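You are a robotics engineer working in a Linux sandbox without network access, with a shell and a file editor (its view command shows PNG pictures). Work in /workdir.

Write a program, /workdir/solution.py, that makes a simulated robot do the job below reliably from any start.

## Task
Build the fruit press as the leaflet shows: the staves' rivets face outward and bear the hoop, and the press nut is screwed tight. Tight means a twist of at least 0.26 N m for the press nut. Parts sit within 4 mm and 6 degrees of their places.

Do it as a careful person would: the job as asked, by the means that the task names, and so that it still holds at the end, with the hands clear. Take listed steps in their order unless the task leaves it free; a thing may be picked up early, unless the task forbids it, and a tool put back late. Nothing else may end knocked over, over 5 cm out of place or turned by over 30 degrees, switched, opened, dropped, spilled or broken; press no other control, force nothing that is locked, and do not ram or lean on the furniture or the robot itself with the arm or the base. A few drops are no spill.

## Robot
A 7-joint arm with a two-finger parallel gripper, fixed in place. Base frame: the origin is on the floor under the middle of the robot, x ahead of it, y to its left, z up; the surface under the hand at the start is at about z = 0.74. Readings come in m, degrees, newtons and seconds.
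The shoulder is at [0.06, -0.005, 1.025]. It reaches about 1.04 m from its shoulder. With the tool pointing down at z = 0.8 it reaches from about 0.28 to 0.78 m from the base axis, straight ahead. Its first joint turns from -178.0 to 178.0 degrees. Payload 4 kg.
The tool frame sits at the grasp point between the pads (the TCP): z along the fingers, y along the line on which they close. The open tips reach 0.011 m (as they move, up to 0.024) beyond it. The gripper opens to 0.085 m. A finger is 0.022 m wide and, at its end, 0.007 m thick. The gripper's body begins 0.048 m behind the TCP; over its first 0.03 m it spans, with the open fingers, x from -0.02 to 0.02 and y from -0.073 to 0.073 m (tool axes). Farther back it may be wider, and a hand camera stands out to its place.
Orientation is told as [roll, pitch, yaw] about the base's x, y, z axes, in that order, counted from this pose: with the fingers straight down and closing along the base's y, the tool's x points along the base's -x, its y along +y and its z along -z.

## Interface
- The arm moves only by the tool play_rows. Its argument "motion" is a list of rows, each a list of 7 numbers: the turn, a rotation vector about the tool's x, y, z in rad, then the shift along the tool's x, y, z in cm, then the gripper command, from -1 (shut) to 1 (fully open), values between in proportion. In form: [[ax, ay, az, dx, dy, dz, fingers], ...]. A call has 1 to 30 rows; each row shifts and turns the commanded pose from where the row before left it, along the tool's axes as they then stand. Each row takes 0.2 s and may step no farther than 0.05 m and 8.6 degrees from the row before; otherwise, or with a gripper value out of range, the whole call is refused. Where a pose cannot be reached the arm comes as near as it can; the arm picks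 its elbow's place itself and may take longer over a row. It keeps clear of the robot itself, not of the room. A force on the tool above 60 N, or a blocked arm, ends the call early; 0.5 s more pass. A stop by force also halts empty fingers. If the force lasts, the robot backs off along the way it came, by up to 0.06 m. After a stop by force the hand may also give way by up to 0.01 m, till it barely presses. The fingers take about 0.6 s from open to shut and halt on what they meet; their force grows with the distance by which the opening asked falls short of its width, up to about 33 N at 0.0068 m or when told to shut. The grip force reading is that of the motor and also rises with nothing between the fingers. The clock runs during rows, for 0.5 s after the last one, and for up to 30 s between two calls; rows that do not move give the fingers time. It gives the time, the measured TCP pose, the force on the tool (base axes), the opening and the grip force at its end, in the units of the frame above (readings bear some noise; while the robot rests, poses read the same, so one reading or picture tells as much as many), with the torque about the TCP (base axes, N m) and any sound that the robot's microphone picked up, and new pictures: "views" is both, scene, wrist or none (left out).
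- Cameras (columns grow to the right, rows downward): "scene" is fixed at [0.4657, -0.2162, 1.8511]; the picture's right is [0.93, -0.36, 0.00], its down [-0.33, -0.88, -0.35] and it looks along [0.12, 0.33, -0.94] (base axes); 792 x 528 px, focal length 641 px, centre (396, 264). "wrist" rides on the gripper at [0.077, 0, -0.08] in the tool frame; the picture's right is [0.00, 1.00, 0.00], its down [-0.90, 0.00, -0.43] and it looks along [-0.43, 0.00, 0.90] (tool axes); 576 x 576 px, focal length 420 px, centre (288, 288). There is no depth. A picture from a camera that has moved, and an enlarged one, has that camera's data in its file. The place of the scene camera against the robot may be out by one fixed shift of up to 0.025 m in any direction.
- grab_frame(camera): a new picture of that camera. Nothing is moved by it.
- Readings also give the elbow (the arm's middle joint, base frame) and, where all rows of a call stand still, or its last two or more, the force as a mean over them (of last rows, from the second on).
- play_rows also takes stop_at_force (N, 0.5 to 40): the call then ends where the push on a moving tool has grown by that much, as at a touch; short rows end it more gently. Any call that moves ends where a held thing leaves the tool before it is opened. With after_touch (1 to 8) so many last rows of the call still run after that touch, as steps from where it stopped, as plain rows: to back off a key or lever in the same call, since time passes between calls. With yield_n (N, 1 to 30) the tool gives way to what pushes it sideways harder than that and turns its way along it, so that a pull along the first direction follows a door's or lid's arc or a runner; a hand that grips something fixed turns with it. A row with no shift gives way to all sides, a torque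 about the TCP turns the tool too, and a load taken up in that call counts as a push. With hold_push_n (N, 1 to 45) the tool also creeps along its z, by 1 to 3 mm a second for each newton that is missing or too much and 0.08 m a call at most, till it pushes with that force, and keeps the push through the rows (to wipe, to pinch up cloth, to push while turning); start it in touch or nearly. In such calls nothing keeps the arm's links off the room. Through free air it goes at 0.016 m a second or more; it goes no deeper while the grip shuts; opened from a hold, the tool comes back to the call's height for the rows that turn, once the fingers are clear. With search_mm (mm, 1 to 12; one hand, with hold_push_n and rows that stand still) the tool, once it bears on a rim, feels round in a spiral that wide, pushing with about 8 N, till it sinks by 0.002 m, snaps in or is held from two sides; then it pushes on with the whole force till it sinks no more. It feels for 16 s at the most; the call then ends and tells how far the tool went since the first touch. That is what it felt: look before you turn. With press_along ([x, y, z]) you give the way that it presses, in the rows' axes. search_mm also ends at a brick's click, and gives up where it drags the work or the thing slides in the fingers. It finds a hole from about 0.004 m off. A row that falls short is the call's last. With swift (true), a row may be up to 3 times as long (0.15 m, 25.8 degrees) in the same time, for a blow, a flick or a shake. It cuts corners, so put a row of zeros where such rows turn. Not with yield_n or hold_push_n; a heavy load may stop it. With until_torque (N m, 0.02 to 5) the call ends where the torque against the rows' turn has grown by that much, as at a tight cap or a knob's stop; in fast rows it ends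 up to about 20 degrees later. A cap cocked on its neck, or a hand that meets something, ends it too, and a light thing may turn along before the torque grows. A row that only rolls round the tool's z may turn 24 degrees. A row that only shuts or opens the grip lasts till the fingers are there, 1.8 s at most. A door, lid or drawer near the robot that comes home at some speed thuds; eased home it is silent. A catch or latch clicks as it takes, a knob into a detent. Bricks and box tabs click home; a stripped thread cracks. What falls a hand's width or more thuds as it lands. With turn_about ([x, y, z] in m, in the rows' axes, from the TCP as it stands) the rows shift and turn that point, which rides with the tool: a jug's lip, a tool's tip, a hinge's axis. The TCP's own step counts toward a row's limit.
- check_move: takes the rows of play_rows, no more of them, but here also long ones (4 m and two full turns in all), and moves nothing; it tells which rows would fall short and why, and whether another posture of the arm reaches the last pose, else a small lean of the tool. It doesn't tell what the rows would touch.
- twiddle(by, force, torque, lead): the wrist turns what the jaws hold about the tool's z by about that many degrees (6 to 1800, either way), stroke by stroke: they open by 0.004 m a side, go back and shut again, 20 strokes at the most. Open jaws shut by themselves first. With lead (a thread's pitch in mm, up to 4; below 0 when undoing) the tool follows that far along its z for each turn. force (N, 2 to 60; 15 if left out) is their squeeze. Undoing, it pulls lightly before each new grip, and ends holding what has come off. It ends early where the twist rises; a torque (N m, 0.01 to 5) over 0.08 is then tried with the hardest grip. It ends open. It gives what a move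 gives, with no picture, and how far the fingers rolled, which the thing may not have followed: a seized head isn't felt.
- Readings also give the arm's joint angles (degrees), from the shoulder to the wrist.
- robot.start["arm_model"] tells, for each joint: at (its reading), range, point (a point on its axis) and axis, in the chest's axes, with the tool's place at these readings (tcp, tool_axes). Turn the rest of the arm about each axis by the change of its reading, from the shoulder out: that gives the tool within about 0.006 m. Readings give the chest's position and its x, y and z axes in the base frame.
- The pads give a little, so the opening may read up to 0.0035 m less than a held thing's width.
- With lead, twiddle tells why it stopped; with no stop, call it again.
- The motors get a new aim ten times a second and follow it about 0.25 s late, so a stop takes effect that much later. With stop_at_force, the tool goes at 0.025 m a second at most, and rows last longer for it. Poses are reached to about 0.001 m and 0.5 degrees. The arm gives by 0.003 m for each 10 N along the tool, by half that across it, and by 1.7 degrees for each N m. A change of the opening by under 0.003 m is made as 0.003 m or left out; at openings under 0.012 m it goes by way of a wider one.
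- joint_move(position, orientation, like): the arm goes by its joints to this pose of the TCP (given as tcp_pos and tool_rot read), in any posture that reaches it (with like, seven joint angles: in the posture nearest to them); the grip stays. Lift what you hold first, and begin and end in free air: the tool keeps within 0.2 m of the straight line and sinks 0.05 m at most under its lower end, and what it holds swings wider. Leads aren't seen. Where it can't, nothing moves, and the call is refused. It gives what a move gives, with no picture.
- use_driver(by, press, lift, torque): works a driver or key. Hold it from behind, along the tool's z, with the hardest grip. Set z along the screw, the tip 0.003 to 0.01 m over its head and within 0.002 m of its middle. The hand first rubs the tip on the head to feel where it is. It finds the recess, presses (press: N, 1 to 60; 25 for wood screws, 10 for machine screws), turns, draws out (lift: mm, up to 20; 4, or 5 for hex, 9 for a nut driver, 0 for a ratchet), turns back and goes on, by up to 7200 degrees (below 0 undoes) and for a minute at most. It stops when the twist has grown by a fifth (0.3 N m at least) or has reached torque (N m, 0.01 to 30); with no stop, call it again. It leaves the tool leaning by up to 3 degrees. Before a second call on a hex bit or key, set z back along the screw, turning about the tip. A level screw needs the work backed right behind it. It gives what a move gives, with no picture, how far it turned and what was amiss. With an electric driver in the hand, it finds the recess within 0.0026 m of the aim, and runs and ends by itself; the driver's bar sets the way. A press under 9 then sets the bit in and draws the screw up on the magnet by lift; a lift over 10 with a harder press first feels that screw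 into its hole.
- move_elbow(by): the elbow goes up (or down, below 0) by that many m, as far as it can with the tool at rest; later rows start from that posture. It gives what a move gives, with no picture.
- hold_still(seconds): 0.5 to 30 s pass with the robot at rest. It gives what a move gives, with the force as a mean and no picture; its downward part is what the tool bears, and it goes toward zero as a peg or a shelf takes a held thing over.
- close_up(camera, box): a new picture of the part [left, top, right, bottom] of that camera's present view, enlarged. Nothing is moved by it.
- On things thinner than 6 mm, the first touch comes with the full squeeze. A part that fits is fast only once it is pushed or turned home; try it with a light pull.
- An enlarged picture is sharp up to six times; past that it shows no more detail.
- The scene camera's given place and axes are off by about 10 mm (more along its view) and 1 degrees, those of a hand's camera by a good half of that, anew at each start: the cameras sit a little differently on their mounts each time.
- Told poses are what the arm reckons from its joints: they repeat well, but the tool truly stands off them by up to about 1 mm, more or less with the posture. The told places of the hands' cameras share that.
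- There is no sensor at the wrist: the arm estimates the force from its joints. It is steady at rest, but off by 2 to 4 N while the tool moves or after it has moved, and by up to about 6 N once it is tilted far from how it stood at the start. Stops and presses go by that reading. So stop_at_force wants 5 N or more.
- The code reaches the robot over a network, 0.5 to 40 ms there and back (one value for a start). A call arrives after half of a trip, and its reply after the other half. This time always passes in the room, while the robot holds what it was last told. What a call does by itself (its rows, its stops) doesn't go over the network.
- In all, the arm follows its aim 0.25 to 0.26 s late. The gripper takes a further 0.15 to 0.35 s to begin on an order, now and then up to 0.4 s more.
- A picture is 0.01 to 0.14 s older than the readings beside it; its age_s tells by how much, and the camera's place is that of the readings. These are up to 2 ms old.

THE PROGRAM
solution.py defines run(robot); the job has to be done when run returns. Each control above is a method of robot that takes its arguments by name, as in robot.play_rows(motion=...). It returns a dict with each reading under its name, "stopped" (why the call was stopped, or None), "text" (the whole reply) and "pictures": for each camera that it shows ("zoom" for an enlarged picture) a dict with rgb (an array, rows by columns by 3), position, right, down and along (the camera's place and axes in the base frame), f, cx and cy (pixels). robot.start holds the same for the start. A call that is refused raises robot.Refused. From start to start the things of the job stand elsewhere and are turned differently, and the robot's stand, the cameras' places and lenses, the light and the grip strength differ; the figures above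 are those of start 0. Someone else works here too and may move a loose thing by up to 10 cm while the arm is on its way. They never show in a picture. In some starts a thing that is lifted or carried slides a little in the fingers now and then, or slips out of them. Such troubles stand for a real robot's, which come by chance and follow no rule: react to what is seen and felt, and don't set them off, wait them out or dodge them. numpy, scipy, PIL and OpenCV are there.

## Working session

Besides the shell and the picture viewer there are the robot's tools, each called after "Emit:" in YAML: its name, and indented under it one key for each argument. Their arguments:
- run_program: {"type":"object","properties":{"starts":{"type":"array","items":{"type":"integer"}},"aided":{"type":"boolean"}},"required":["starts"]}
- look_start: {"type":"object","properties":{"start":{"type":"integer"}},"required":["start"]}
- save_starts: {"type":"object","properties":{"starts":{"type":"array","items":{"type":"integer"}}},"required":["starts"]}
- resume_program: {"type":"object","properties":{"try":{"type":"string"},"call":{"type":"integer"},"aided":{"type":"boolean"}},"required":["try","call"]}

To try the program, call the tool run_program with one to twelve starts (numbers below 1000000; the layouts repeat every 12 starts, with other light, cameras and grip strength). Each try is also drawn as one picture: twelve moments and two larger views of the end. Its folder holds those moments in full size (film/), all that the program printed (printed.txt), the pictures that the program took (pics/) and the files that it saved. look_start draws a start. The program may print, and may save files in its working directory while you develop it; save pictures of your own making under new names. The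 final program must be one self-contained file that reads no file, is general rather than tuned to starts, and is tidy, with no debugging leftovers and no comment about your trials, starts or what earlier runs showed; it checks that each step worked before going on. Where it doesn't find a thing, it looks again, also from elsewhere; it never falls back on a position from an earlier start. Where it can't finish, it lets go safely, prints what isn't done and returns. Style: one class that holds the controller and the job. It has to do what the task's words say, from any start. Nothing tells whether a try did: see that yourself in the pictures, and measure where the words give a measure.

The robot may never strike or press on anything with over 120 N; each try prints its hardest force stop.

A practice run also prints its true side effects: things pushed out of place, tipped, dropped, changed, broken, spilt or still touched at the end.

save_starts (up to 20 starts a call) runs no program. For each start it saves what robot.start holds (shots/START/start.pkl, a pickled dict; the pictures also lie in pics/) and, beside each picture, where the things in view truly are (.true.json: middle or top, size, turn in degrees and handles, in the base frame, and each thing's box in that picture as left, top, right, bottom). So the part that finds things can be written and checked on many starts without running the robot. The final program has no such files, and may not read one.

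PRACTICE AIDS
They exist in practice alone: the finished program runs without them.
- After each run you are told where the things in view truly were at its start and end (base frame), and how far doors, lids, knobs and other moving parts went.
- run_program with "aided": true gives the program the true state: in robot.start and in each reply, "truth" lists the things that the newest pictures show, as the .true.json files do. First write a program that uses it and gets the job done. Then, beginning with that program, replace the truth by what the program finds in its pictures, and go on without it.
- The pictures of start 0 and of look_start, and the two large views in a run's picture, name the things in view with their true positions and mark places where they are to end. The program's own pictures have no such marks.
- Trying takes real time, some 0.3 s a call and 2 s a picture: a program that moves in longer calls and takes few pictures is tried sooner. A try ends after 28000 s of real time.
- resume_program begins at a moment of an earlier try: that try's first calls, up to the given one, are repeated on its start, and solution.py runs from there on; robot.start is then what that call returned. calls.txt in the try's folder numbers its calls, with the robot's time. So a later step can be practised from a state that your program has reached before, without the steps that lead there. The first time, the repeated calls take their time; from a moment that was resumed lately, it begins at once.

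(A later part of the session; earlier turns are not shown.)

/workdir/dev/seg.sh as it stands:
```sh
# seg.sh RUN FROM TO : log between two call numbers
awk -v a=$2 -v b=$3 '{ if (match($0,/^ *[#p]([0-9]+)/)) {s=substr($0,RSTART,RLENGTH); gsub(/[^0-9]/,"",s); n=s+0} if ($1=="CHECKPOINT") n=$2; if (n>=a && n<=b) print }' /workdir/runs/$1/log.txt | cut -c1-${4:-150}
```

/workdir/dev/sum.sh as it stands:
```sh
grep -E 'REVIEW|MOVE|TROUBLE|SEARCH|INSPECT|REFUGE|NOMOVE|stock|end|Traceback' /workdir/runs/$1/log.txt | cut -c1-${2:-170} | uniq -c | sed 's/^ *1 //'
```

Emit:
run_program:
  starts: [37,38,39,41,42,43]
  aided: false

```text
start 37: the program ran to its end; ended at 2101 s after 1392 calls; force stops 0; side effects: none; picture: runs/025_start37/film.png
truly, at the start (base frame, m): press stave middle [0.423, 0.339, 0.757], turned -120.0 degrees; press stave middle [0.541, 0.492, 0.757], turned 42.0 degrees; press stave middle [0.491, 0.392, 0.757], turned -143.0 degrees; press stave middle [0.337, 0.311, 0.757], turned 169.0 degrees; press stave middle [0.66, 0.408, 0.748], turned 46.0 degrees; press stave middle [0.324, 0.585, 0.795], turned 13.0 degrees; press stave middle [0.465, 0.58, 0.757], turned -153.0 degrees; press stave middle [0.397, 0.633, 0.752], turned 131.0 degrees; press stave middle [0.481, 0.46, 0.774], turned -86.0 degrees; press stave middle [0.401, 0.251, 0.757], turned 142.0 degrees; pressing block middle [0.203, 0.482, 0.764], turned 165.0 degrees; pressing block middle [0.285, 0.322, 0.769], turned -130.0 degrees; drain tube middle [0.245, 0.389, 0.793], turned -60.0 degrees; press hoop middle [0.837, 0.139, 0.76], turned 117.0 degrees; pressing plate middle [0.684, -0.047, 0.767], turned -9.0 degrees; thrust disc middle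 [0.759, -0.148, 0.757], turned 151.0 degrees
truly, at the end (base frame, m): press stave middle [0.549, 0.18, 0.842], turned -45.0 degrees; press stave middle [0.605, 0.29, 0.842], turned 171.0 degrees; press stave middle [0.531, 0.216, 0.842], turned -81.0 degrees; press stave middle [0.624, 0.168, 0.842], turned 27.0 degrees; press stave middle [0.565, 0.284, 0.842], turned -153.0 degrees; press stave middle [0.537, 0.255, 0.842], turned -117.0 degrees; press stave middle [0.64, 0.272, 0.842], turned 135.0 degrees; press stave middle [0.652, 0.197, 0.842], turned 63.0 degrees; press stave middle [0.585, 0.162, 0.842], turned -9.0 degrees; press stave middle [0.658, 0.236, 0.842], turned 99.0 degrees; pressing block middle [0.617, 0.248, 0.902], turned 134.0 degrees; pressing block middle [0.572, 0.204, 0.902], turned -46.0 degrees; drain tube middle [0.595, 0.226, 0.829], turned 103.0 degrees; press hoop middle [0.595, 0.226, 0.88], turned 135.0 degrees; pressing plate middle [0.595, 0.226, 0.888], turned -45.0 degrees; thrust disc middle [0.594, 0.226, 0.926], turned -137.0 degrees
The press is built and its nut is tight.

start 38: the program ran to its end; ended at 2446 s after 1562 calls; force stops 0; side effects: none; picture: runs/025_start38/film.png
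truly, at the start (base frame, m): press stave middle [0.429, 0.363, 0.755], turned 92.0 degrees; press stave middle [0.462, 0.482, 0.795], turned -25.0 degrees; press stave middle [0.48, 0.427, 0.757], turned 89.0 degrees; press stave middle [0.774, 0.19, 0.761], turned -134.0 degrees; press stave middle [0.392, 0.452, 0.755], turned 178.0 degrees; press stave middle [0.756, 0.154, 0.754], turned -45.0 degrees; press stave middle [0.74, 0.397, 0.752], turned 147.0 degrees; press stave middle [0.458, 0.323, 0.757], turned -97.0 degrees; press stave middle [0.549, 0.186, 0.757], turned -172.0 degrees; press stave middle [0.801, 0.321, 0.746], turned 88.0 degrees; pressing block middle [0.471, 0.259, 0.769], turned -167.0 degrees; pressing block middle [0.378, 0.053, 0.751], turned -135.0 degrees; drain tube middle [0.633, 0.435, 0.793], turned 64.0 degrees; press hoop middle [0.651, -0.228, 0.76], turned -77.0 degrees; pressing plate middle [0.455, -0.205, 0.767], turned -146.0 degrees; thrust disc middle [0.479, -0.472, 0.746], turned -100.0 degrees
truly, at the end (base frame, m): press stave middle [0.6, -0.021, 0.842], turned 18.0 degrees; press stave middle [0.601, 0.102, 0.842], turned 162.0 degrees; press stave middle [0.56, 0.102, 0.842], turned -162.0 degrees; press stave middle [0.633, 0.002, 0.842], turned 54.0 degrees; press stave middle [0.516, 0.04, 0.842], turned -90.0 degrees; press stave middle [0.645, 0.04, 0.842], turned 90.0 degrees; press stave middle [0.56, -0.021, 0.842], turned -18.0 degrees; press stave middle [0.528, 0.002, 0.842], turned -54.0 degrees; press stave middle [0.528, 0.079, 0.842], turned -126.0 degrees; press stave middle [0.633, 0.079, 0.842], turned 126.0 degrees; pressing block middle [0.549, 0.042, 0.902], turned -93.0 degrees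; pressing block middle [0.612, 0.038, 0.902], turned -93.0 degrees; press hoop middle [0.581, 0.041, 0.88], turned -90.0 degrees; pressing plate middle [0.581, 0.04, 0.888], turned -92.0 degrees; thrust disc middle [0.581, 0.04, 0.926], turned 10.0 degrees; brass washer middle [0.58, 0.04, 0.933], turned -15.0 degrees
Setback: the stave is not where it was
Setback: there is no clear path
The press is built and its nut is tight.

start 39: the program ran to its end; ended at 2252 s after 1513 calls; force stops 0; side effects: none; picture: runs/025_start39/film.png
truly, at the start (base frame, m): press stave middle [0.323, 0.366, 0.757], turned -156.0 degrees; press stave middle [0.198, 0.66, 0.795], turned -126.0 degrees; press stave middle [0.319, 0.448, 0.757], turned -121.0 degrees; press stave middle [0.51, 0.521, 0.757], turned -126.0 degrees; press stave middle [0.123, 0.52, 0.754], turned -4.0 degrees; press stave middle [0.199, 0.426, 0.757], turned -151.0 degrees; press stave middle [0.44, 0.44, 0.757], turned -136.0 degrees; press stave middle [0.565, 0.526, 0.795], turned 128.0 degrees; press stave middle [0.256, 0.688, 0.795], turned -140.0 degrees; press stave middle [0.273, 0.609, 0.756], turned 67.0 degrees; pressing block middle [0.407, 0.68, 0.758], turned -26.0 degrees; pressing block middle [0.279, 0.322, 0.769], turned 127.0 degrees; drain tube middle [0.422, 0.583, 0.793], turned 166.0 degrees; press hoop middle [0.745, 0.186, 0.76], turned -45.0 degrees; pressing plate middle [0.601, 0.106, 0.767], turned -45.0 degrees; thrust disc middle [0.858, 0.049, 0.757], turned 174.0 degrees
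truly, at the end (base frame, m): press stave middle [0.478, 0.251, 0.842], turned -45.0 degrees; press stave middle [0.569, 0.343, 0.842], turned 135.0 degrees; press stave middle [0.46, 0.287, 0.842], turned -81.0 degrees; press stave middle [0.466, 0.327, 0.842], turned -117.0 degrees; press stave middle [0.534, 0.361, 0.842], turned 171.0 degrees; press stave middle [0.588, 0.307, 0.842], turned 99.0 degrees; press stave middle [0.553, 0.239, 0.842], turned 27.0 degrees; press stave middle [0.513, 0.233, 0.842], turned -9.0 degrees; press stave middle [0.581, 0.268, 0.842], turned 63.0 degrees; press stave middle [0.494, 0.355, 0.842], turned -153.0 degrees; pressing block middle [0.547, 0.319, 0.902], turned -48.0 degrees; pressing block middle [0.499, 0.276, 0.902], turned 132.0 degrees; drain tube middle [0.524, 0.296, 0.829], turned -12.0 degrees; press hoop middle [0.524, 0.297, 0.88], turned 135.0 degrees; pressing plate middle [0.523, 0.297, 0.888], turned -48.0 degrees; thrust disc middle [0.523, 0.298, 0.926], turned -104.0 degrees
Setback: the stave has slipped out of the fingers
Setback: the stave is not where it was
Setback: the press nut has slipped out of the fingers
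Setback: the press nut has slipped out of the fingers
Not done: block not in place

start 41: the program ran to its end; ended at 2082 s after 1340 calls; force stops 0; side effects: none; picture: runs/025_start41/film.png
truly, at the start (base frame, m): press stave middle [0.697, -0.043, 0.757], turned -87.0 degrees; press stave middle [0.631, -0.131, 0.757], turned 118.0 degrees; press stave middle [0.72, -0.296, 0.757], turned -58.0 degrees; press stave middle [0.807, -0.249, 0.754], turned -163.0 degrees; press stave middle [0.792, 0.031, 0.748], turned 41.0 degrees; press stave middle [0.755, -0.143, 0.766], turned 151.0 degrees; press stave middle [0.808, -0.113, 0.772], turned 174.0 degrees; press stave middle [0.853, -0.292, 0.752], turned 159.0 degrees; press stave middle [0.742, -0.021, 0.806], turned -11.0 degrees; press stave middle [0.56, -0.095, 0.757], turned 89.0 degrees; pressing block middle [0.588, -0.052, 0.769], turned 134.0 degrees; pressing block middle [0.647, 0.024, 0.769], turned 57.0 degrees; drain tube middle [0.481, -0.066, 0.782], turned -32.0 degrees; press hoop middle [0.413, -0.573, 0.76], turned 65.0 degrees; pressing plate middle [0.279, -0.358, 0.767], turned -39.0 degrees; thrust disc middle [0.148, -0.407, 0.752], turned -174.0 degrees
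truly, at the end (base frame, m): press stave middle [0.52, -0.375, 0.842], turned 9.0 degrees; press stave middle [0.446, -0.301, 0.842], turned -99.0 degrees; press stave middle [0.555, -0.357, 0.842], turned 45.0 degrees; press stave middle [0.464, -0.266, 0.842], turned -135.0 degrees; press stave middle [0.48, -0.369, 0.842], turned -27.0 degrees; press stave middle [0.5, -0.248, 0.842], turned -171.0 degrees; press stave middle [0.452, -0.341, 0.842], turned -63.0 degrees; press stave middle [0.567, -0.282, 0.842], turned 117.0 degrees; press stave middle [0.539, -0.254, 0.842], turned 153.0 degrees; press stave middle [0.573, -0.322, 0.842], turned 81.0 degrees; pressing block middle [0.488, -0.287, 0.902], turned -137.0 degrees; pressing block middle [0.531, -0.334, 0.902], turned 42.0 degrees; press hoop middle [0.509, -0.313, 0.88], turned 45.0 degrees; pressing plate middle [0.51, -0.311, 0.888], turned -137.0 degrees; thrust disc middle [0.51, -0.312, 0.926], turned 0.0 degrees; brass washer middle [0.509, -0.312, 0.933], turned -10.0 degrees
Setback: the stave has slipped out of the fingers
Setback: the stave has slipped out of the fingers
Setback: the stave has slipped out of the fingers
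Setback: the hoop has slipped out of the fingers
The press is built and its nut is tight.

start 42: the program ran to its end; ended at 1848 s after 1215 calls; force stops 0; side effects: none; picture: runs/025_start42/film.png
truly, at the start (base frame, m): press stave middle [0.813, -0.107, 0.746], turned 139.0 degrees; press stave middle [0.626, -0.186, 0.757], turned -47.0 degrees; press stave middle [0.358, -0.144, 0.752], turned 48.0 degrees; press stave middle [0.527, -0.294, 0.757], turned -61.0 degrees; press stave middle [0.443, -0.503, 0.756], turned -123.0 degrees; press stave middle [0.528, -0.07, 0.757], turned -2.0 degrees; press stave middle [0.485, -0.173, 0.757], turned -85.0 degrees; press stave middle [0.672, 0.079, 0.747], turned -31.0 degrees; press stave middle [0.606, -0.402, 0.795], turned 60.0 degrees; press stave middle [0.42, -0.242, 0.766], turned 7.0 degrees; pressing block middle [0.713, -0.318, 0.751], turned 18.0 degrees; pressing block middle [0.437, -0.115, 0.769], turned 85.0 degrees; drain tube middle [0.722, -0.052, 0.753], turned 131.0 degrees; press hoop middle [0.257, -0.603, 0.76], turned -135.0 degrees; pressing plate middle [-0.037, -0.645, 0.762], turned 44.0 degrees; thrust disc middle [0.034, -0.469, 0.754], turned 165.0 degrees
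truly, at the end (base frame, m): press stave middle [0.322, -0.336, 0.842], turned -135.0 degrees; press stave middle [0.378, -0.446, 0.842], turned 9.0 degrees; press stave middle [0.413, -0.428, 0.842], turned 45.0 degrees; press stave middle [0.432, -0.392, 0.842], turned 81.0 degrees; press stave middle [0.31, -0.411, 0.842], turned -63.0 degrees; press stave middle [0.339, -0.44, 0.842], turned -27.0 degrees; press stave middle [0.304, -0.372, 0.842], turned -98.0 degrees; press stave middle [0.358, -0.318, 0.842], turned -171.0 degrees; pressing block middle [0.345, -0.36, 0.902], turned 45.0 degrees; pressing block middle [0.39, -0.405, 0.902], turned 45.0 degrees; drain tube middle [0.368, -0.383, 0.829], turned -120.0 degrees; press hoop middle [0.368, -0.383, 0.88], turned -135.0 degrees; pressing plate middle [0.368, -0.383, 0.888], turned -135.0 degrees; thrust disc middle [0.368, -0.383, 0.926], turned -62.0 degrees; brass washer middle [0.368, -0.382, 0.933], turned 150.0 degrees; press nut middle [0.368, -0.382, 0.95], turned -72.0 degrees
The press is built and its nut is tight.

start 43: the program ran to its end; ended at 1752 s after 1198 calls; force stops 0; side effects: none; picture: runs/025_start43/film.png
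truly, at the start (base frame, m): press stave middle [0.475, 0.503, 0.758], turned -120.0 degrees; press stave middle [0.288, 0.438, 0.757], turned -53.0 degrees; press stave middle [0.196, 0.679, 0.795], turned 38.0 degrees; press stave middle [0.257, 0.766, 0.795], turned 59.0 degrees; press stave middle [0.325, 0.63, 0.806], turned -23.0 degrees; press stave middle [0.13, 0.509, 0.795], turned 115.0 degrees; press stave middle [0.41, 0.591, 0.768], turned 140.0 degrees; press stave middle [0.483, 0.652, 0.754], turned -57.0 degrees; press stave middle [0.21, 0.468, 0.756], turned 82.0 degrees; press stave middle [0.52, 0.603, 0.752], turned 97.0 degrees; pressing block middle [0.156, 0.57, 0.769], turned -144.0 degrees; pressing block middle [0.44, 0.198, 0.766], turned 41.0 degrees; drain tube middle [0.265, 0.555, 0.793], turned 120.0 degrees; press hoop middle [0.745, 0.257, 0.76], turned -45.0 degrees; pressing plate middle [0.559, 0.144, 0.767], turned 135.0 degrees; thrust disc middle [0.638, 0.017, 0.757], turned -67.0 degrees
truly, at the end (base frame, m): press stave middle [0.466, 0.397, 0.842], turned -117.0 degrees; press stave middle [0.552, 0.31, 0.842], turned 26.0 degrees; press stave middle [0.581, 0.338, 0.842], turned 63.0 degrees; press stave middle [0.513, 0.304, 0.842], turned -10.0 degrees; press stave middle [0.494, 0.425, 0.842], turned -153.0 degrees; press stave middle [0.459, 0.358, 0.842], turned -81.0 degrees; press stave middle [0.587, 0.377, 0.842], turned 99.0 degrees; press stave middle [0.478, 0.322, 0.842], turned -45.0 degrees; press stave middle [0.569, 0.414, 0.842], turned 135.0 degrees; press stave middle [0.533, 0.432, 0.842], turned 171.0 degrees; pressing block middle [0.499, 0.345, 0.902], turned -46.0 degrees; pressing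 block middle [0.546, 0.39, 0.902], turned 135.0 degrees; press hoop middle [0.524, 0.369, 0.88], turned -45.0 degrees; pressing plate middle [0.523, 0.368, 0.888], turned -45.0 degrees; thrust disc middle [0.524, 0.367, 0.926], turned 120.0 degrees; brass washer middle [0.522, 0.368, 0.933], turned 10.0 degrees
The press is built and its nut is tight.
```

```bash
cd /workdir; sh dev/sum.sh 025_start39 900 | tail -22 | cut -c1-900; for s in 37 38 41 42 43; do grep REVIEW runs/025_start$s/log.txt | tail -1 | sed 's/np.float64//g' | cut -c1-900; done
```

```text
INSPECT [ 0. -5. -5.  0.] [-385.2, 5.0, -3.0]
MOVE stave>flat firm c2.7 w30 g7 l30/64 sure True to [-520.0, -120.0, -57.1] from [-385.9, 5.7, -3.0]
MOVE stave>rack firm c2.9 w30 g7 l56/30 sure True to [-385.0, 5.0, -3.0] from [-520.8, -120.1, -60.2]
MOVE stave>press firm c1.8 w9 g7 l15/15 sure True to [-36.1, 49.8, 33.0] from [-384.9, 4.9, -3.0]
REVIEW [('st', 0.64, 1, 9.1, 1.2, 1.0), ('st', 0.67, 1, 8.8, 0.8, 0.2), ('dr', 0.72, 1, 0.0, 1.1, 0.4), ('st', 0.65, 1, 8.8, 0.9, 0.6), ('st', 0.54, 1, 7.0, 0.8, 0.4), ('st', 0.64, 1, 8.3, 0.4, 0.7), ('st', 0.57, 1, 6.4, 0.6, 1.0), ('st', 0.63, 1, 6.0, 0.6, 1.4), ('st', 0.57, 1, 7.7, 0.6, 1.1), ('st', 0.61, 1, 6.4, 0.3, 0.7), ('st', 0.59, 1, 5.6, 0.7, 0.3)]
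MOVE hoop>press firm c1.2 w12 g7 l15/15 sure True to [0.0, 0.0, 70.5] from [235.2, 78.2, -47.7]
MOVE plate>press firm c1.2 w32 g7 l30/30 sure True to [0.0, -0.0, 79.0] from [190.4, -80.0, -41.1]
MOVE block>press firm c0.9 w54 g7 l1/0 sure True to [1.5, -32.0, 93.0] from [-190.8, -155.3, -39.9]
MOVE block>press firm c1.0 w54 g7 l16/15 sure True to [-1.5, 32.0, 93.0] from [-353.0, 189.6, -50.5]
MOVE thrust disc>press firm c1.9 w58 g7 l30/30 sure True to [0.0, 0.0, 117.0] from [412.7, 61.1, -51.8]
MOVE washer>press firm c2.5 w36 g7 l14/15 sure True to [0.0, 0.0, 129.5] from [378.6, -74.8, -48.7]
MOVE press nut>flat firm c2.9 w10 g7 l17/21 sure True to [220.0, -80.0, -39.0] from [471.5, -83.7, -53.3]
TROUBLE 1256 RuntimeError('the press nut has slipped out of the fingers')
SEARCH press nut 0 [471.7, -84.0, -7.3]
  stock s1272 5 views; new [('press', 0.68, [474, -110, -53], 1, 0)] lacking {}
MOVE press nut>flat firm c2.8 w10 g7 l16/15 sure True to [220.0, -80.0, -39.0] from [474.0, -109.9, -53.1]
TROUBLE 1282 RuntimeError('the press nut has slipped out of the fingers')
SEARCH press nut 0 [406.5, -78.7, 71.5]
  stock s1300 6 views; new [('press', 0.73, [448, -30, -54], 1, 0)] lacking {}
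MOVE press nut>press firm c1.2 w32 g7 l15/15 sure True to [-0.0, -0.0, 152.7] from [447.9, -29.6, -54.3]
REVIEW [('st', 0.57, 1, 9.6, 1.6, 0.9), ('bl', 0.81, 1, 0.0, 1.2, 2.5), ('pl', 0.78, 1, 0.0, 0.8, 2.8), ('th', 0.76, 1, 0.0, 0.6, 0.3), ('bl', 0.77, 0, 0.0, 1.9, 2.6), ('st', 0.62, 1, 10.0, 0.6, 1.3), ('dr', 0.56, 1, 0.0, 1.2, 0.3), ('st', 0.65, 1, 10.0, 1.6, 0.4), ('st', 0.63, 1, 7.5, 0.2, 1.3), ('st', 0.66, 1, 8.3, 1.5, 0.7), ('st', 0.57, 1, 6.4, 1.1, 1.1), ('st', 0.57, 1, 6.3, 0.5, 1.4), ('st', 0.57, 1, 7.7, 0.4, 0.6), ('st', 0.67, 1, 6.4, 1.7, 0.4), ('wa', 0.74, 1, 0.0, 0.7, 0.8), ('ho', 0.75, 1, 0.0, 0.7, 0.3), ('st', 0.61, 1, 5.6, 1.0, 1.0), ('pr', 0.6, 1, 0.0, 11.9, 0.9)]
CHECKPOINT 1513 end clock 2252.4 real 2933 cpu 193 rss 552 {'play': 2242, 'hold': 278, 'grab': 175, 'clos': 3}
REVIEW [('dr', 0.6, 1, 0.0, 0.9, 0.2), ('pl', 0.83, 1, 0.0, 0.8, 1.6), ('th', 0.86, 1, 0.0, 0.3, 0.4), ('bl', 0.86, 1, 0.0, 0.6, 0.8), ('bl', 0.89, 1, 0.0, 0.7, 0.7), ('st', 0.71, 1, 10.0, 1.0, 0.6), ('st', 0.68, 1, 9.7, 0.9, 0.7), ('st', 0.64, 1, 8.2, 0.6, 1.2), ('st', 0.61, 1, 10.0, 0.2, 0.5), ('st', 0.64, 1, 5.5, 0.9, 0.4), ('wa', 0.9, 1, 0.0, 0.5, 0.6), ('st', 0.65, 1, 6.4, 1.1, 0.7), ('pr', 0.63, 1, 0.0, 11.7, 0.3), ('st', 0.67, 1, 7.7, 1.1, 0.6), ('st', 0.67, 1, 5.0, 1.5, 1.0), ('st', 0.63, 1, 7.1, 1.0, 0.6), ('ho', 0.79, 1, 0.0, 0.6, 0.3), ('st', 0.68, 1, 8.9, 0.4, 1.1)]
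REVIEW [('st', 0.63, 1, 9.2, 0.2, 0.7), ('bl', 0.85, 1, 0.0, 1.6, 2.8), ('bl', 0.86, 1, 0.0, 2.0, 2.1), ('dr', 0.7, 1, 0.0, 0.5, 0.3), ('st', 0.65, 1, 7.8, 1.3, 0.9), ('st', 0.6, 1, 8.5, 0.6, 0.3), ('th', 0.87, 1, 0.0, 1.1, 0.2), ('st', 0.69, 1, 8.9, 0.5, 0.9), ('st', 0.6, 1, 8.5, 1.1, 1.2), ('pr', 0.62, 1, 0.0, 11.9, 0.3), ('wa', 0.85, 1, 0.0, 0.7, 0.4), ('st', 0.61, 1, 6.8, 0.7, 1.7), ('st', 0.66, 1, 8.0, 0.3, 0.6), ('st', 0.69, 1, 5.0, 1.5, 0.4), ('st', 0.72, 1, 5.5, 0.6, 1.6), ('ho', 0.77, 1, 0.0, 1.4, 0.1), ('pl', 0.79, 1, 0.0, 0.8, 1.8), ('st', 0.58, 1, 8.5, 0.7, 0.6)]
REVIEW [('th', 0.82, 1, 0.0, 1.0, 0.5), ('st', 0.71, 1, 7.8, 1.0, 0.9), ('bl', 0.79, 1, 0.0, 1.7, 1.8), ('pl', 0.79, 1, 0.0, 1.0, 2.1), ('pr', 0.62, 1, 0.0, 11.6, 1.1), ('st', 0.56, 1, 6.4, 0.5, 1.0), ('bl', 0.78, 1, 0.0, 0.7, 2.0), ('dr', 0.58, 1, 0.0, 0.8, 0.5), ('st', 0.65, 1, 5.1, 0.7, 0.2), ('st', 0.63, 1, 8.4, 0.4, 0.1), ('wa', 0.83, 1, 0.0, 1.5, 0.4), ('st', 0.61, 1, 5.0, 1.1, 0.8), ('st', 0.55, 1, 2.9, 1.9, 1.0), ('st', 0.63, 1, 8.8, 0.6, 0.2), ('st', 0.6, 1, 7.0, 1.0, 1.4), ('st', 0.55, 1, 5.0, 0.5, 1.4), ('st', 0.64, 1, 4.3, 0.7, 0.8), ('ho', 0.71, 1, 0.0, 1.9, 0.4)]
REVIEW [('bl', 0.86, 1, 0.0, 0.9, 0.3), ('th', 0.84, 1, 0.0, 1.2, 0.0), ('st', 0.64, 1, 6.8, 0.8, 0.8), ('pr', 0.59, 1, 0.0, 12.0, 0.9), ('st', 0.63, 1, 5.6, 0.7, 0.5), ('st', 0.62, 1, 4.5, 1.4, 0.6), ('wa', 0.78, 1, 0.0, 0.8, 0.3), ('pl', 0.85, 1, 0.0, 1.1, 2.3), ('st', 0.64, 1, 7.0, 0.7, 0.6), ('st', 0.71, 1, 6.2, 1.9, 0.5), ('dr', 0.61, 1, 0.0, 1.0, 0.1), ('st', 0.69, 1, 6.5, 0.7, 0.4), ('st', 0.62, 1, 8.0, 0.4, 0.9), ('ho', 0.78, 1, 0.0, 0.9, 0.1), ('st', 0.67, 1, 10.0, 1.0, 0.4), ('st', 0.7, 1, 4.5, 1.5, 1.2), ('st', 0.64, 1, 7.8, 0.9, 0.8), ('bl', 0.89, 1, 0.0, 1.3, 0.4)]
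REVIEW [('bl', 0.8, 1, 0.0, 0.4, 0.2), ('st', 0.62, 1, 9.8, 0.6, 0.9), ('th', 0.84, 1, 0.0, 0.2, 0.5), ('dr', 0.66, 1, 0.0, 1.1, 0.3), ('bl', 0.81, 1, 0.0, 1.3, 0.7), ('pr', 0.64, 1, 0.0, 12.0, 0.3), ('wa', 0.86, 1, 0.0, 1.1, 0.3), ('st', 0.54, 1, 10.0, 0.3, 0.7), ('st', 0.6, 1, 9.5, 0.5, 0.4), ('st', 0.74, 1, 6.0, 1.3, 0.6), ('st', 0.63, 1, 6.1, 1.4, 1.8), ('st', 0.61, 1, 7.2, 0.7, 1.3), ('st', 0.64, 1, 8.2, 0.7, 0.6), ('st', 0.63, 1, 3.6, 1.2, 0.8), ('pl', 0.8, 1, 0.0, 0.8, 1.9), ('st', 0.6, 1, 5.6, 1.8, 0.9), ('st', 0.66, 1, 10.0, 0.9, 1.3), ('ho', 0.74, 1, 0.0, 1.5, 0.5)]
```

View /workdir/runs/025_start39/film.png

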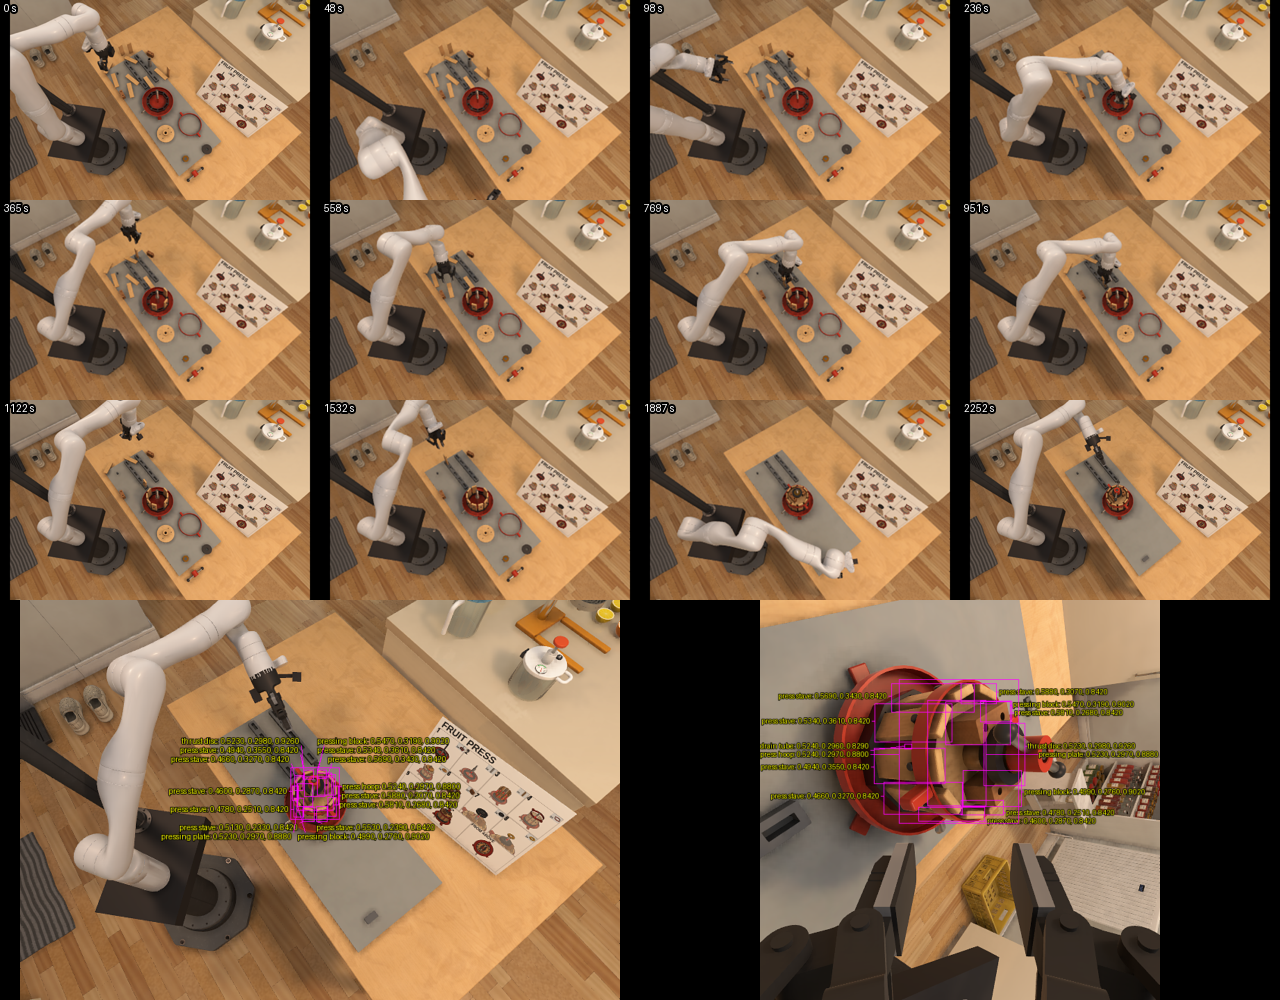

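```bash
cd /workdir; sh dev/seg.sh 025_start39 1240 1284 130 | grep -v CHECKP; echo; sh dev/sum.sh 025_start38 150 | grep -B6 -A6 TROUBLE; echo; sh dev/sum.sh 025_start41 150 | grep -B1 -A3 TROUBLE
```

```text
   #1240 r12 stop_a=6 t1794.8 F[0.6, 0.5, 0.2] Mz-0.02 w35.5 z0.9739  
  bring 17.0 -> [-0.2, -0.4, 0.2] [-0.2, -1.2, 16.6]
   #1241 r3 stop_a=10 t1796.1 F[-0.2, -1.8, 0.3] Mz0.1 w35.5 z0.9614  
  bring 4.0 -> [0.3, 0.2, -0.3] [-0.3, 0.4, 4.1]
   #1242 r17 stop_a=7 t1798.7 F[0.6, 0.5, 1.4] Mz-0.05 w35.5 z0.9571 stopped in row 10: the force on the tool changed by as much a
  bring -12.0 -> [-0.3, -0.1, 0.2] [0.2, -0.3, -0.2]
   #1243 r1  t1799.8 F[0.6, 0.7, 1.0] Mz-0.04 w44.4 z0.9571  
   #1244 r3  t1800.9 F[0.3, 1.8, -2.5] Mz-0.07 w44.4 z0.9763  
   #1245 r2  t1801.8 F[-0.9, 1.0, -0.9] Mz-0.29 w44.4 z1.0258  
  p1247 confirm washer credit 0.74 [-0.0, -0.0, 0.0] [0.1, -0.1, 0.4] 
MOVE press nut>flat firm c2.9 w10 g7 l17/21 sure True to [220.0, -80.0, -39.0] from [471.5, -83.7, -53.3]
   #1248 r13  t1811.1 F[1.3, 0.9, 1.3] Mz-0.14 w24.5 z0.8377  
  p1250 confirm press nut credit 0.64 [-0.0, -0.0, -0.0] [-0.2, 0.1, 0.0] 
   #1251 r2  t1813.1 F[-0.8, -0.4, 1.4] Mz0.12 w24.5 z0.8024  
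   #1252 r5 stop_a=8 t1814.8 F[0.5, -0.2, 1.7] Mz-0.04 w24.5 z0.7806  
   #1253 r4 stop_a=6 t1816.1 F[0.4, 0.6, 1.2] Mz-0.02 w24.5 z0.7736  
   #1254 r1  t1817.5 F[0.8, 0.7, 1.0] Mz-0.11 w9.6 z0.7736  
   #1255 r4 stop_a=20 t1818.8 F[1.0, -0.4, -3.4] Mz-0.22 w9.6 z0.7855  
   #1256 r3  t1820.2 F[1.5, 1.1, 0.7] Mz-0.13 w0.0 z0.8195 stopped in row 3: the held thing left the tool; the commanded pose is  
TROUBLE 1256 RuntimeError('the press nut has slipped out of the fingers')
SEARCH press nut 0 [471.7, -84.0, -7.3]
   #1257 r10  t1821.1 F[2.5, 1.0, -0.3] Mz-0.17 w0.0 z0.8303 stopped in row 1: the held thing left the tool; the commanded pose is
   #1258 r11  t1823.9 F[1.8, 0.7, -0.8] Mz0.02 w0.0 z0.9687  
   #1261 r4  t1827.0 F[2.4, 0.5, -1.2] Mz0.23 w0.0 z0.9279  
   #1264 r11  t1831.0 F[0.9, -0.9, 1.5] Mz0.12 w0.0 z0.9967  
   #1267 r17  t1836.8 F[1.2, -0.7, 0.5] Mz0.04 w0.0 z0.9677  
   #1270 r5  t1839.5 F[3.3, 1.8, 1.0] Mz-0.3 w0.0 z0.9685  
   hold Mz -0.41
  stock s1272 5 views; new [('press', 0.68, [474, -110, -53], 1, 0)] lacking {}
MOVE press nut>flat firm c2.8 w10 g7 l16/15 sure True to [220.0, -80.0, -39.0] from [474.0, -109.9, -53.1]
   #1273 r15  t1852.1 F[1.2, 0.1, 0.4] Mz-0.03 w24.0 z0.8389  
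  p1275 confirm press nut credit 0.71 [-0.5, -0.4, -0.1] [0.0, 0.0, -0.0] 
   #1276 r2  t1854.1 F[-0.6, 0.0, 1.3] Mz-0.11 w24.0 z0.8004  
   #1277 r5 stop_a=8 t1855.6 F[1.6, 0.6, 0.7] Mz0.01 w24.0 z0.7794  
   #1278 r5 stop_a=6 t1857.2 F[-0.1, 0.4, 1.6] Mz0.0 w24.0 z0.7718  
   #1279 r1  t1858.3 F[-0.7, 0.3, 2.1] Mz-0.15 w9.6 z0.7717  
   #1280 r4 stop_a=20 t1859.6 F[2.2, 0.1, -2.3] Mz-0.36 w9.6 z0.7836  
   #1281 r3  t1860.9 F[0.4, -0.1, -1.5] Mz-0.14 w9.6 z0.8169  
   #1282 r11  t1862.1 F[0.8, 0.3, 0.2] Mz-0.27 w0.0 z0.8988 stopped in row 4: the held thing left the tool; the commanded pose is 
TROUBLE 1282 RuntimeError('the press nut has slipped out of the fingers')
SEARCH press nut 0 [406.5, -78.7, 71.5]
   #1283 r4  t1863.7 F[1.4, -0.4, 1.9] Mz-0.2 w0.0 z0.981  

MOVE stave>flat firm c1.5 w30 g7 l5/4 sure False to [160.0, -60.0, -46.1] from [-386.7, -99.7, -48.9]
MOVE stave>rack firm c2.7 w30 g7 l26/60 sure False to [-217.0, 95.0, -3.0] from [160.0, -59.7, -49.2]
INSPECT [ 0. -5. -5.  0.] [-216.9, 95.0, -3.1]
MOVE stave>rack firm c1.8 w30 g7 l0/0 sure False to [-329.0, 5.0, -3.0] from [-216.8, 94.4, -3.1]
MOVE stave>press firm c1.8 w9 g7 l16/15 sure True to [-58.5, -19.0, 33.0] from [-328.7, 9.0, -3.1]
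MOVE stave>flat firm c3.5 w30 g7 l45/45 sure True to [320.0, -80.0, -50.5] from [-149.1, 193.1, -51.4]
TROUBLE 657 RuntimeError('the stave is not where it was')
SEARCH stave 0 [-149.1, 193.1, -51.4]
  stock s675 6 views; new [('stave', 0.72, [-145, 195, -65], 1, 0)] lacking {}
MOVE stave>flat firm c2.8 w30 g7 l15/19 sure False to [160.0, -60.0, -46.1] from [-356.6, 160.0, -53.8]
MOVE stave>rack firm c3.4 w30 g7 l25/60 sure False to [-217.0, 95.0, -3.0] from [160.2, -60.1, -49.1]
INSPECT [ 0. -5. -5.  0.] [-216.7, 100.8, -3.3]
MOVE stave>rack firm c1.9 w30 g7 l8/15 sure False to [-161.0, 5.0, -3.0] from [-216.4, 101.5, -3.3]
--
SEARCH stave 0 [-39.9, 239.5, -64.5]
  stock s1073 6 views; new [('stave', 0.78, [-36, 257, -65], 1, 0)] lacking {}
MOVE push [-17.4, -72.9, -0.0] l40 from [-36.0, 257.1, -65.2]
SEARCH stave 0 [-43.9, 218.9, -64.5]
  stock s1103 6 views; new [('stave', 0.71, [-54, 229, -65], 1, 0)] lacking {}
MOVE stave>rack firm c4.3 w30 g7 l30/60 sure True to [-217.0, 95.0, -3.0] from [-53.8, 229.2, -65.4]
TROUBLE 1103 RuntimeError('there is no clear path')
MOVE stave>rack firm c4.3 w30 g7 l30/60 sure True to [-217.0, 95.0, -3.0] from [-53.8, 229.2, -65.4]
MOVE stave>press firm c2.1 w9 g7 l15/15 sure True to [36.1, 49.8, 33.0] from [-216.9, 95.2, -3.1]
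REVIEW [('st', 0.65, 1, 9.2, 0.2, 0.6), ('dr', 0.79, 1, 0.0, 0.5, 0.3), ('st', 0.67, 1, 6.4, 0.9, 0.6), ('st', 0.63, 1, 6.9, 0.8, 0.4), ('st', 0.71, 1
MOVE hoop>press firm c1.2 w12 g7 l15/15 sure True to [-0.0, 0.0, 70.5] from [267.9, 71.0, -48.0]
MOVE plate>press firm c1.3 w32 g7 l30/30 sure True to [0.0, 0.0, 79.0] from [244.9, -125.1, -41.1]
MOVE block>press firm c0.8 w54 g7 l14/15 sure True to [1.1, -31.9, 93.0] from [-219.1, -109.1, -39.7]

MOVE stave>flat firm c1.6 w30 g7 l11/11 sure False to [240.0, -20.0, -46.1] from [-159.8, 139.0, -49.0]
TROUBLE 455 RuntimeError('the stave has slipped out of the fingers')
SEARCH stave 0 [-159.9, 138.7, -3.8]
  stock s473 6 views; new [('stave', 0.75, [-151, 138, -49], 0, 0), ('stave', 0.7, [-258, 231, -65], 1, 0)] lacking {}
MOVE stave>flat firm c1.7 w30 g7 l10/11 sure False to [240.0, -20.0, -46.1] from [-151.4, 137.7, -48.7]
TROUBLE 483 RuntimeError('the stave has slipped out of the fingers')
SEARCH stave 0 [-44.3, 163.1, 154.4]
  stock s501 6 views; new [('stave', 0.64, [-91, 183, -59], 0, 0)] lacking {}
MOVE stave>flat firm c4.4 w30 g7 l50/41 sure False to [240.0, -20.0, -46.1] from [-442.4, -42.4, -57.9]
--
MOVE stave>flat firm c4.2 w30 g7 l10/11 sure False to [240.0, -20.0, -46.1] from [-56.2, 187.3, -60.7]
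TROUBLE 825 RuntimeError('the stave has slipped out of the fingers')
SEARCH stave 0 [-57.3, 186.9, -15.3]
  stock s843 6 views; new [('stave', 0.63, [-52, 187, -59], 0, 0)] lacking {}
MOVE push [47.5, 18.7, -0.0] l20 from [-51.7, 187.3, -59.2]
--
MOVE hoop>press firm c1.2 w12 g7 l15/15 sure True to [-0.0, 0.0, 70.5] from [254.5, 117.7, -47.5]
TROUBLE 954 RuntimeError('the hoop has slipped out of the fingers')
SEARCH hoop 0 [254.6, 117.7, -2.2]
  stock s972 6 views; new [('hoop', 0.64, [254, 119, -49], 1, 0)] lacking {}
MOVE hoop>press firm c1.6 w12 g7 l1/0 sure True to [-0.0, 0.0, 70.5] from [253.7, 118.6, -48.5]
```

```bash
cd /workdir && ls src dev runs | head -100 && wc -l src/* && cat src/70_job*
```

```text
dev:
b1.py
ba.py
both.sh
build.py
ck
d1.py
d2.py
d3.py
d4.py
d5.py
d6.py
d7.py
d8.py
e2.py
e3.py
e4.py
ed.py
ex_base.py
g1.py
geo.py
geo1.py
geo2.py
geo3.py
geo4.py
geo5.py
geo6.py
grip.py
h1.py
h2.py
h3.py
harness.py
he8.pkl
he8_0.99.pkl
he8_0.995.pkl
he8_1.pkl
k1.py
k2.py
k3.py
k4.py
k5.py
k6.py
lib.py
mc.py
n1.py
n2.py
n3.py
n4.py
p1.py
p2.py
p3.py
p4.py
pick.py
plot.py
pv.py
pv2.py
pv3.py
r1.py
r2.py
r3.py
r4.py
r5.py
r6.py
r7.py
res.sh
seg.sh
show.py
st.py
sum.sh
t0.py
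t1.py
t2.py
t3.py
t_arm.py
t_prec.py
t_survey.py
t_under.py
v1.py
v2.py
v3.py
v4.py
v5.py
v6.py
v7.py

runs:
002_start1
003_start0
004_start8
005_start9
006_start9
007_start0
008_start1
008_start10
008_start11
008_start2
008_start3
008_start4
008_start5
008_start6
    92 src/10_math.py
   104 src/20_shapes.py
   158 src/25_things.py
   205 src/30_vision.py
   128 src/32_search.py
    22 src/34_find.py
   391 src/36_parts.py
    96 src/40_arm.py
   257 src/45_grasps.py
   347 src/50_class.py
   309 src/55_plan.py
   279 src/60_act.py
    96 src/70_job.py
  2484 total

    # ------------------------------------------------------------ the job

    def unfinished(self):
        """The kinds of parts that are not all in their places, in the leaflet's order."""
        return [kind for kind, count in COUNTS.items() if len(self.fitted(kind)) < count]

    def due(self):
        """The kind of part whose turn it is; None once all are fitted."""
        return next(iter(self.unfinished()), None)

    def search(self, part):
        """Looks for a part round the place where it was last, ever farther out."""
        part.searches += 1
        if part.searches > 2:
            return self.survey()
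        place = np.r_[part.T[:2, 3], min(part.T[2, 3], ground(self.press, part.T[:3, 3]) + 0.04)]
        self.look_round(place, 0.03 + 0.08 * part.searches, 3 + 3 * part.searches)

    def make_room(self, parts):
        """A move that takes another loose part out of the way of these, or of the press."""
        spots = np.array([p.T[:3, 3] for p in parts] + [self.press[:3, 3]])

        def far(part):
            return np.linalg.norm(spots - part.T[:3, 3], axis=1).min()

        others = sorted((p for p in without(self.loose(), parts) if p.moves < 3 and far(p) < 0.16), key=far)
        return next(filter(None, (self.next_move([p], False) for p in others)), None)

    def review(self):
        """Looks at the press from all sides and checks afresh what can be seen of the parts in it."""
        staves = np.array([p.T for p in self.fitted('stave')])
        heads = np.array([apply(T, RIVET + 4 * MM * Y) for T in staves])
        poses = self.choose_views(heads, [heads.mean(0)], 0.32, 5, (20, 35, 50), self.world(), faces=staves[:, :3, 1])
        views = self.pictures_from(poses)
        self.reviewed = True
        for part in self.fitted():
            known = self.world([part])
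            part.T, _ = fit(body_of(part.kind), part.T, views, (2, 1.2, 0.8), known, (0.02,) * 3 + (0.001,) * 3)
            part.credit = edge_credit(part.kind, part.T, views, known, 0.7)
            if part.kind == 'stave':
                read_rivet(part, views, known)
            part.fitted = self.in_place(part)
            if part.credit < 0.3:
                self.lose(part)

    def advance(self):
        """Does the next thing that brings the job on; returns False if it is done or nothing more can be done."""
        kind = self.due()
        loose = [p for p in self.loose() if p.kind == kind]
        sought = [p for p in self.missing if p.searches < (3 if loose or p.kind != kind else 5)]
        doubtful = [p for p in loose if not p.sure and not p.inspected and abs(p.T[2, 2]) > 0.98]
        if self.held:
            self.put(self.refuge())
        elif not self.reviewed and (kind == 'hoop' or self.tight):
            self.review()
        elif self.tight:
            return False
        elif kind is None:
            self.screw(self.fitted('press nut')[0])
        elif sought:
            self.search(sought[0])
        elif doubtful:
            self.inspect(doubtful[0])
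        elif loose and (move := self.next_move(loose) or self.make_room(loose) or next(self.pushes(loose[0]), None)):
            self.make(move)
        elif self.fresh_looks:
            self.fresh_looks -= 1
            self.located = self.located or self.locate_press()
            if self.located:
                self.survey()
        else:
            return False
        return True

    def let_go(self):
        """Lowers whatever is still held till it rests on something, leaves it there, and draws the hand back."""
        self.inch(shift(z=-0.3) @ self.tool, 0.005, 8)
        self.release()

    def build(self):
        """Fits the parts in the leaflet's order and tightens the nut, going on after whatever goes wrong."""
        for step in range(MOST_STEPS + 3):
            try:
                if (step >= MOST_STEPS and not self.held) or not self.advance():
                    break
            except Exception as trouble:
                print('Setback:', trouble)
        if self.held:
            self.let_go()
        undone = [f'{kind} not in place' for kind in self.unfinished()] + ['press nut not tight'] * (not self.tight)
        print('Not done: ' + ', '.join(undone) if undone else 'The press is built and its nut is tight.')


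def run(robot):
    PressBuilder(robot).build()
```

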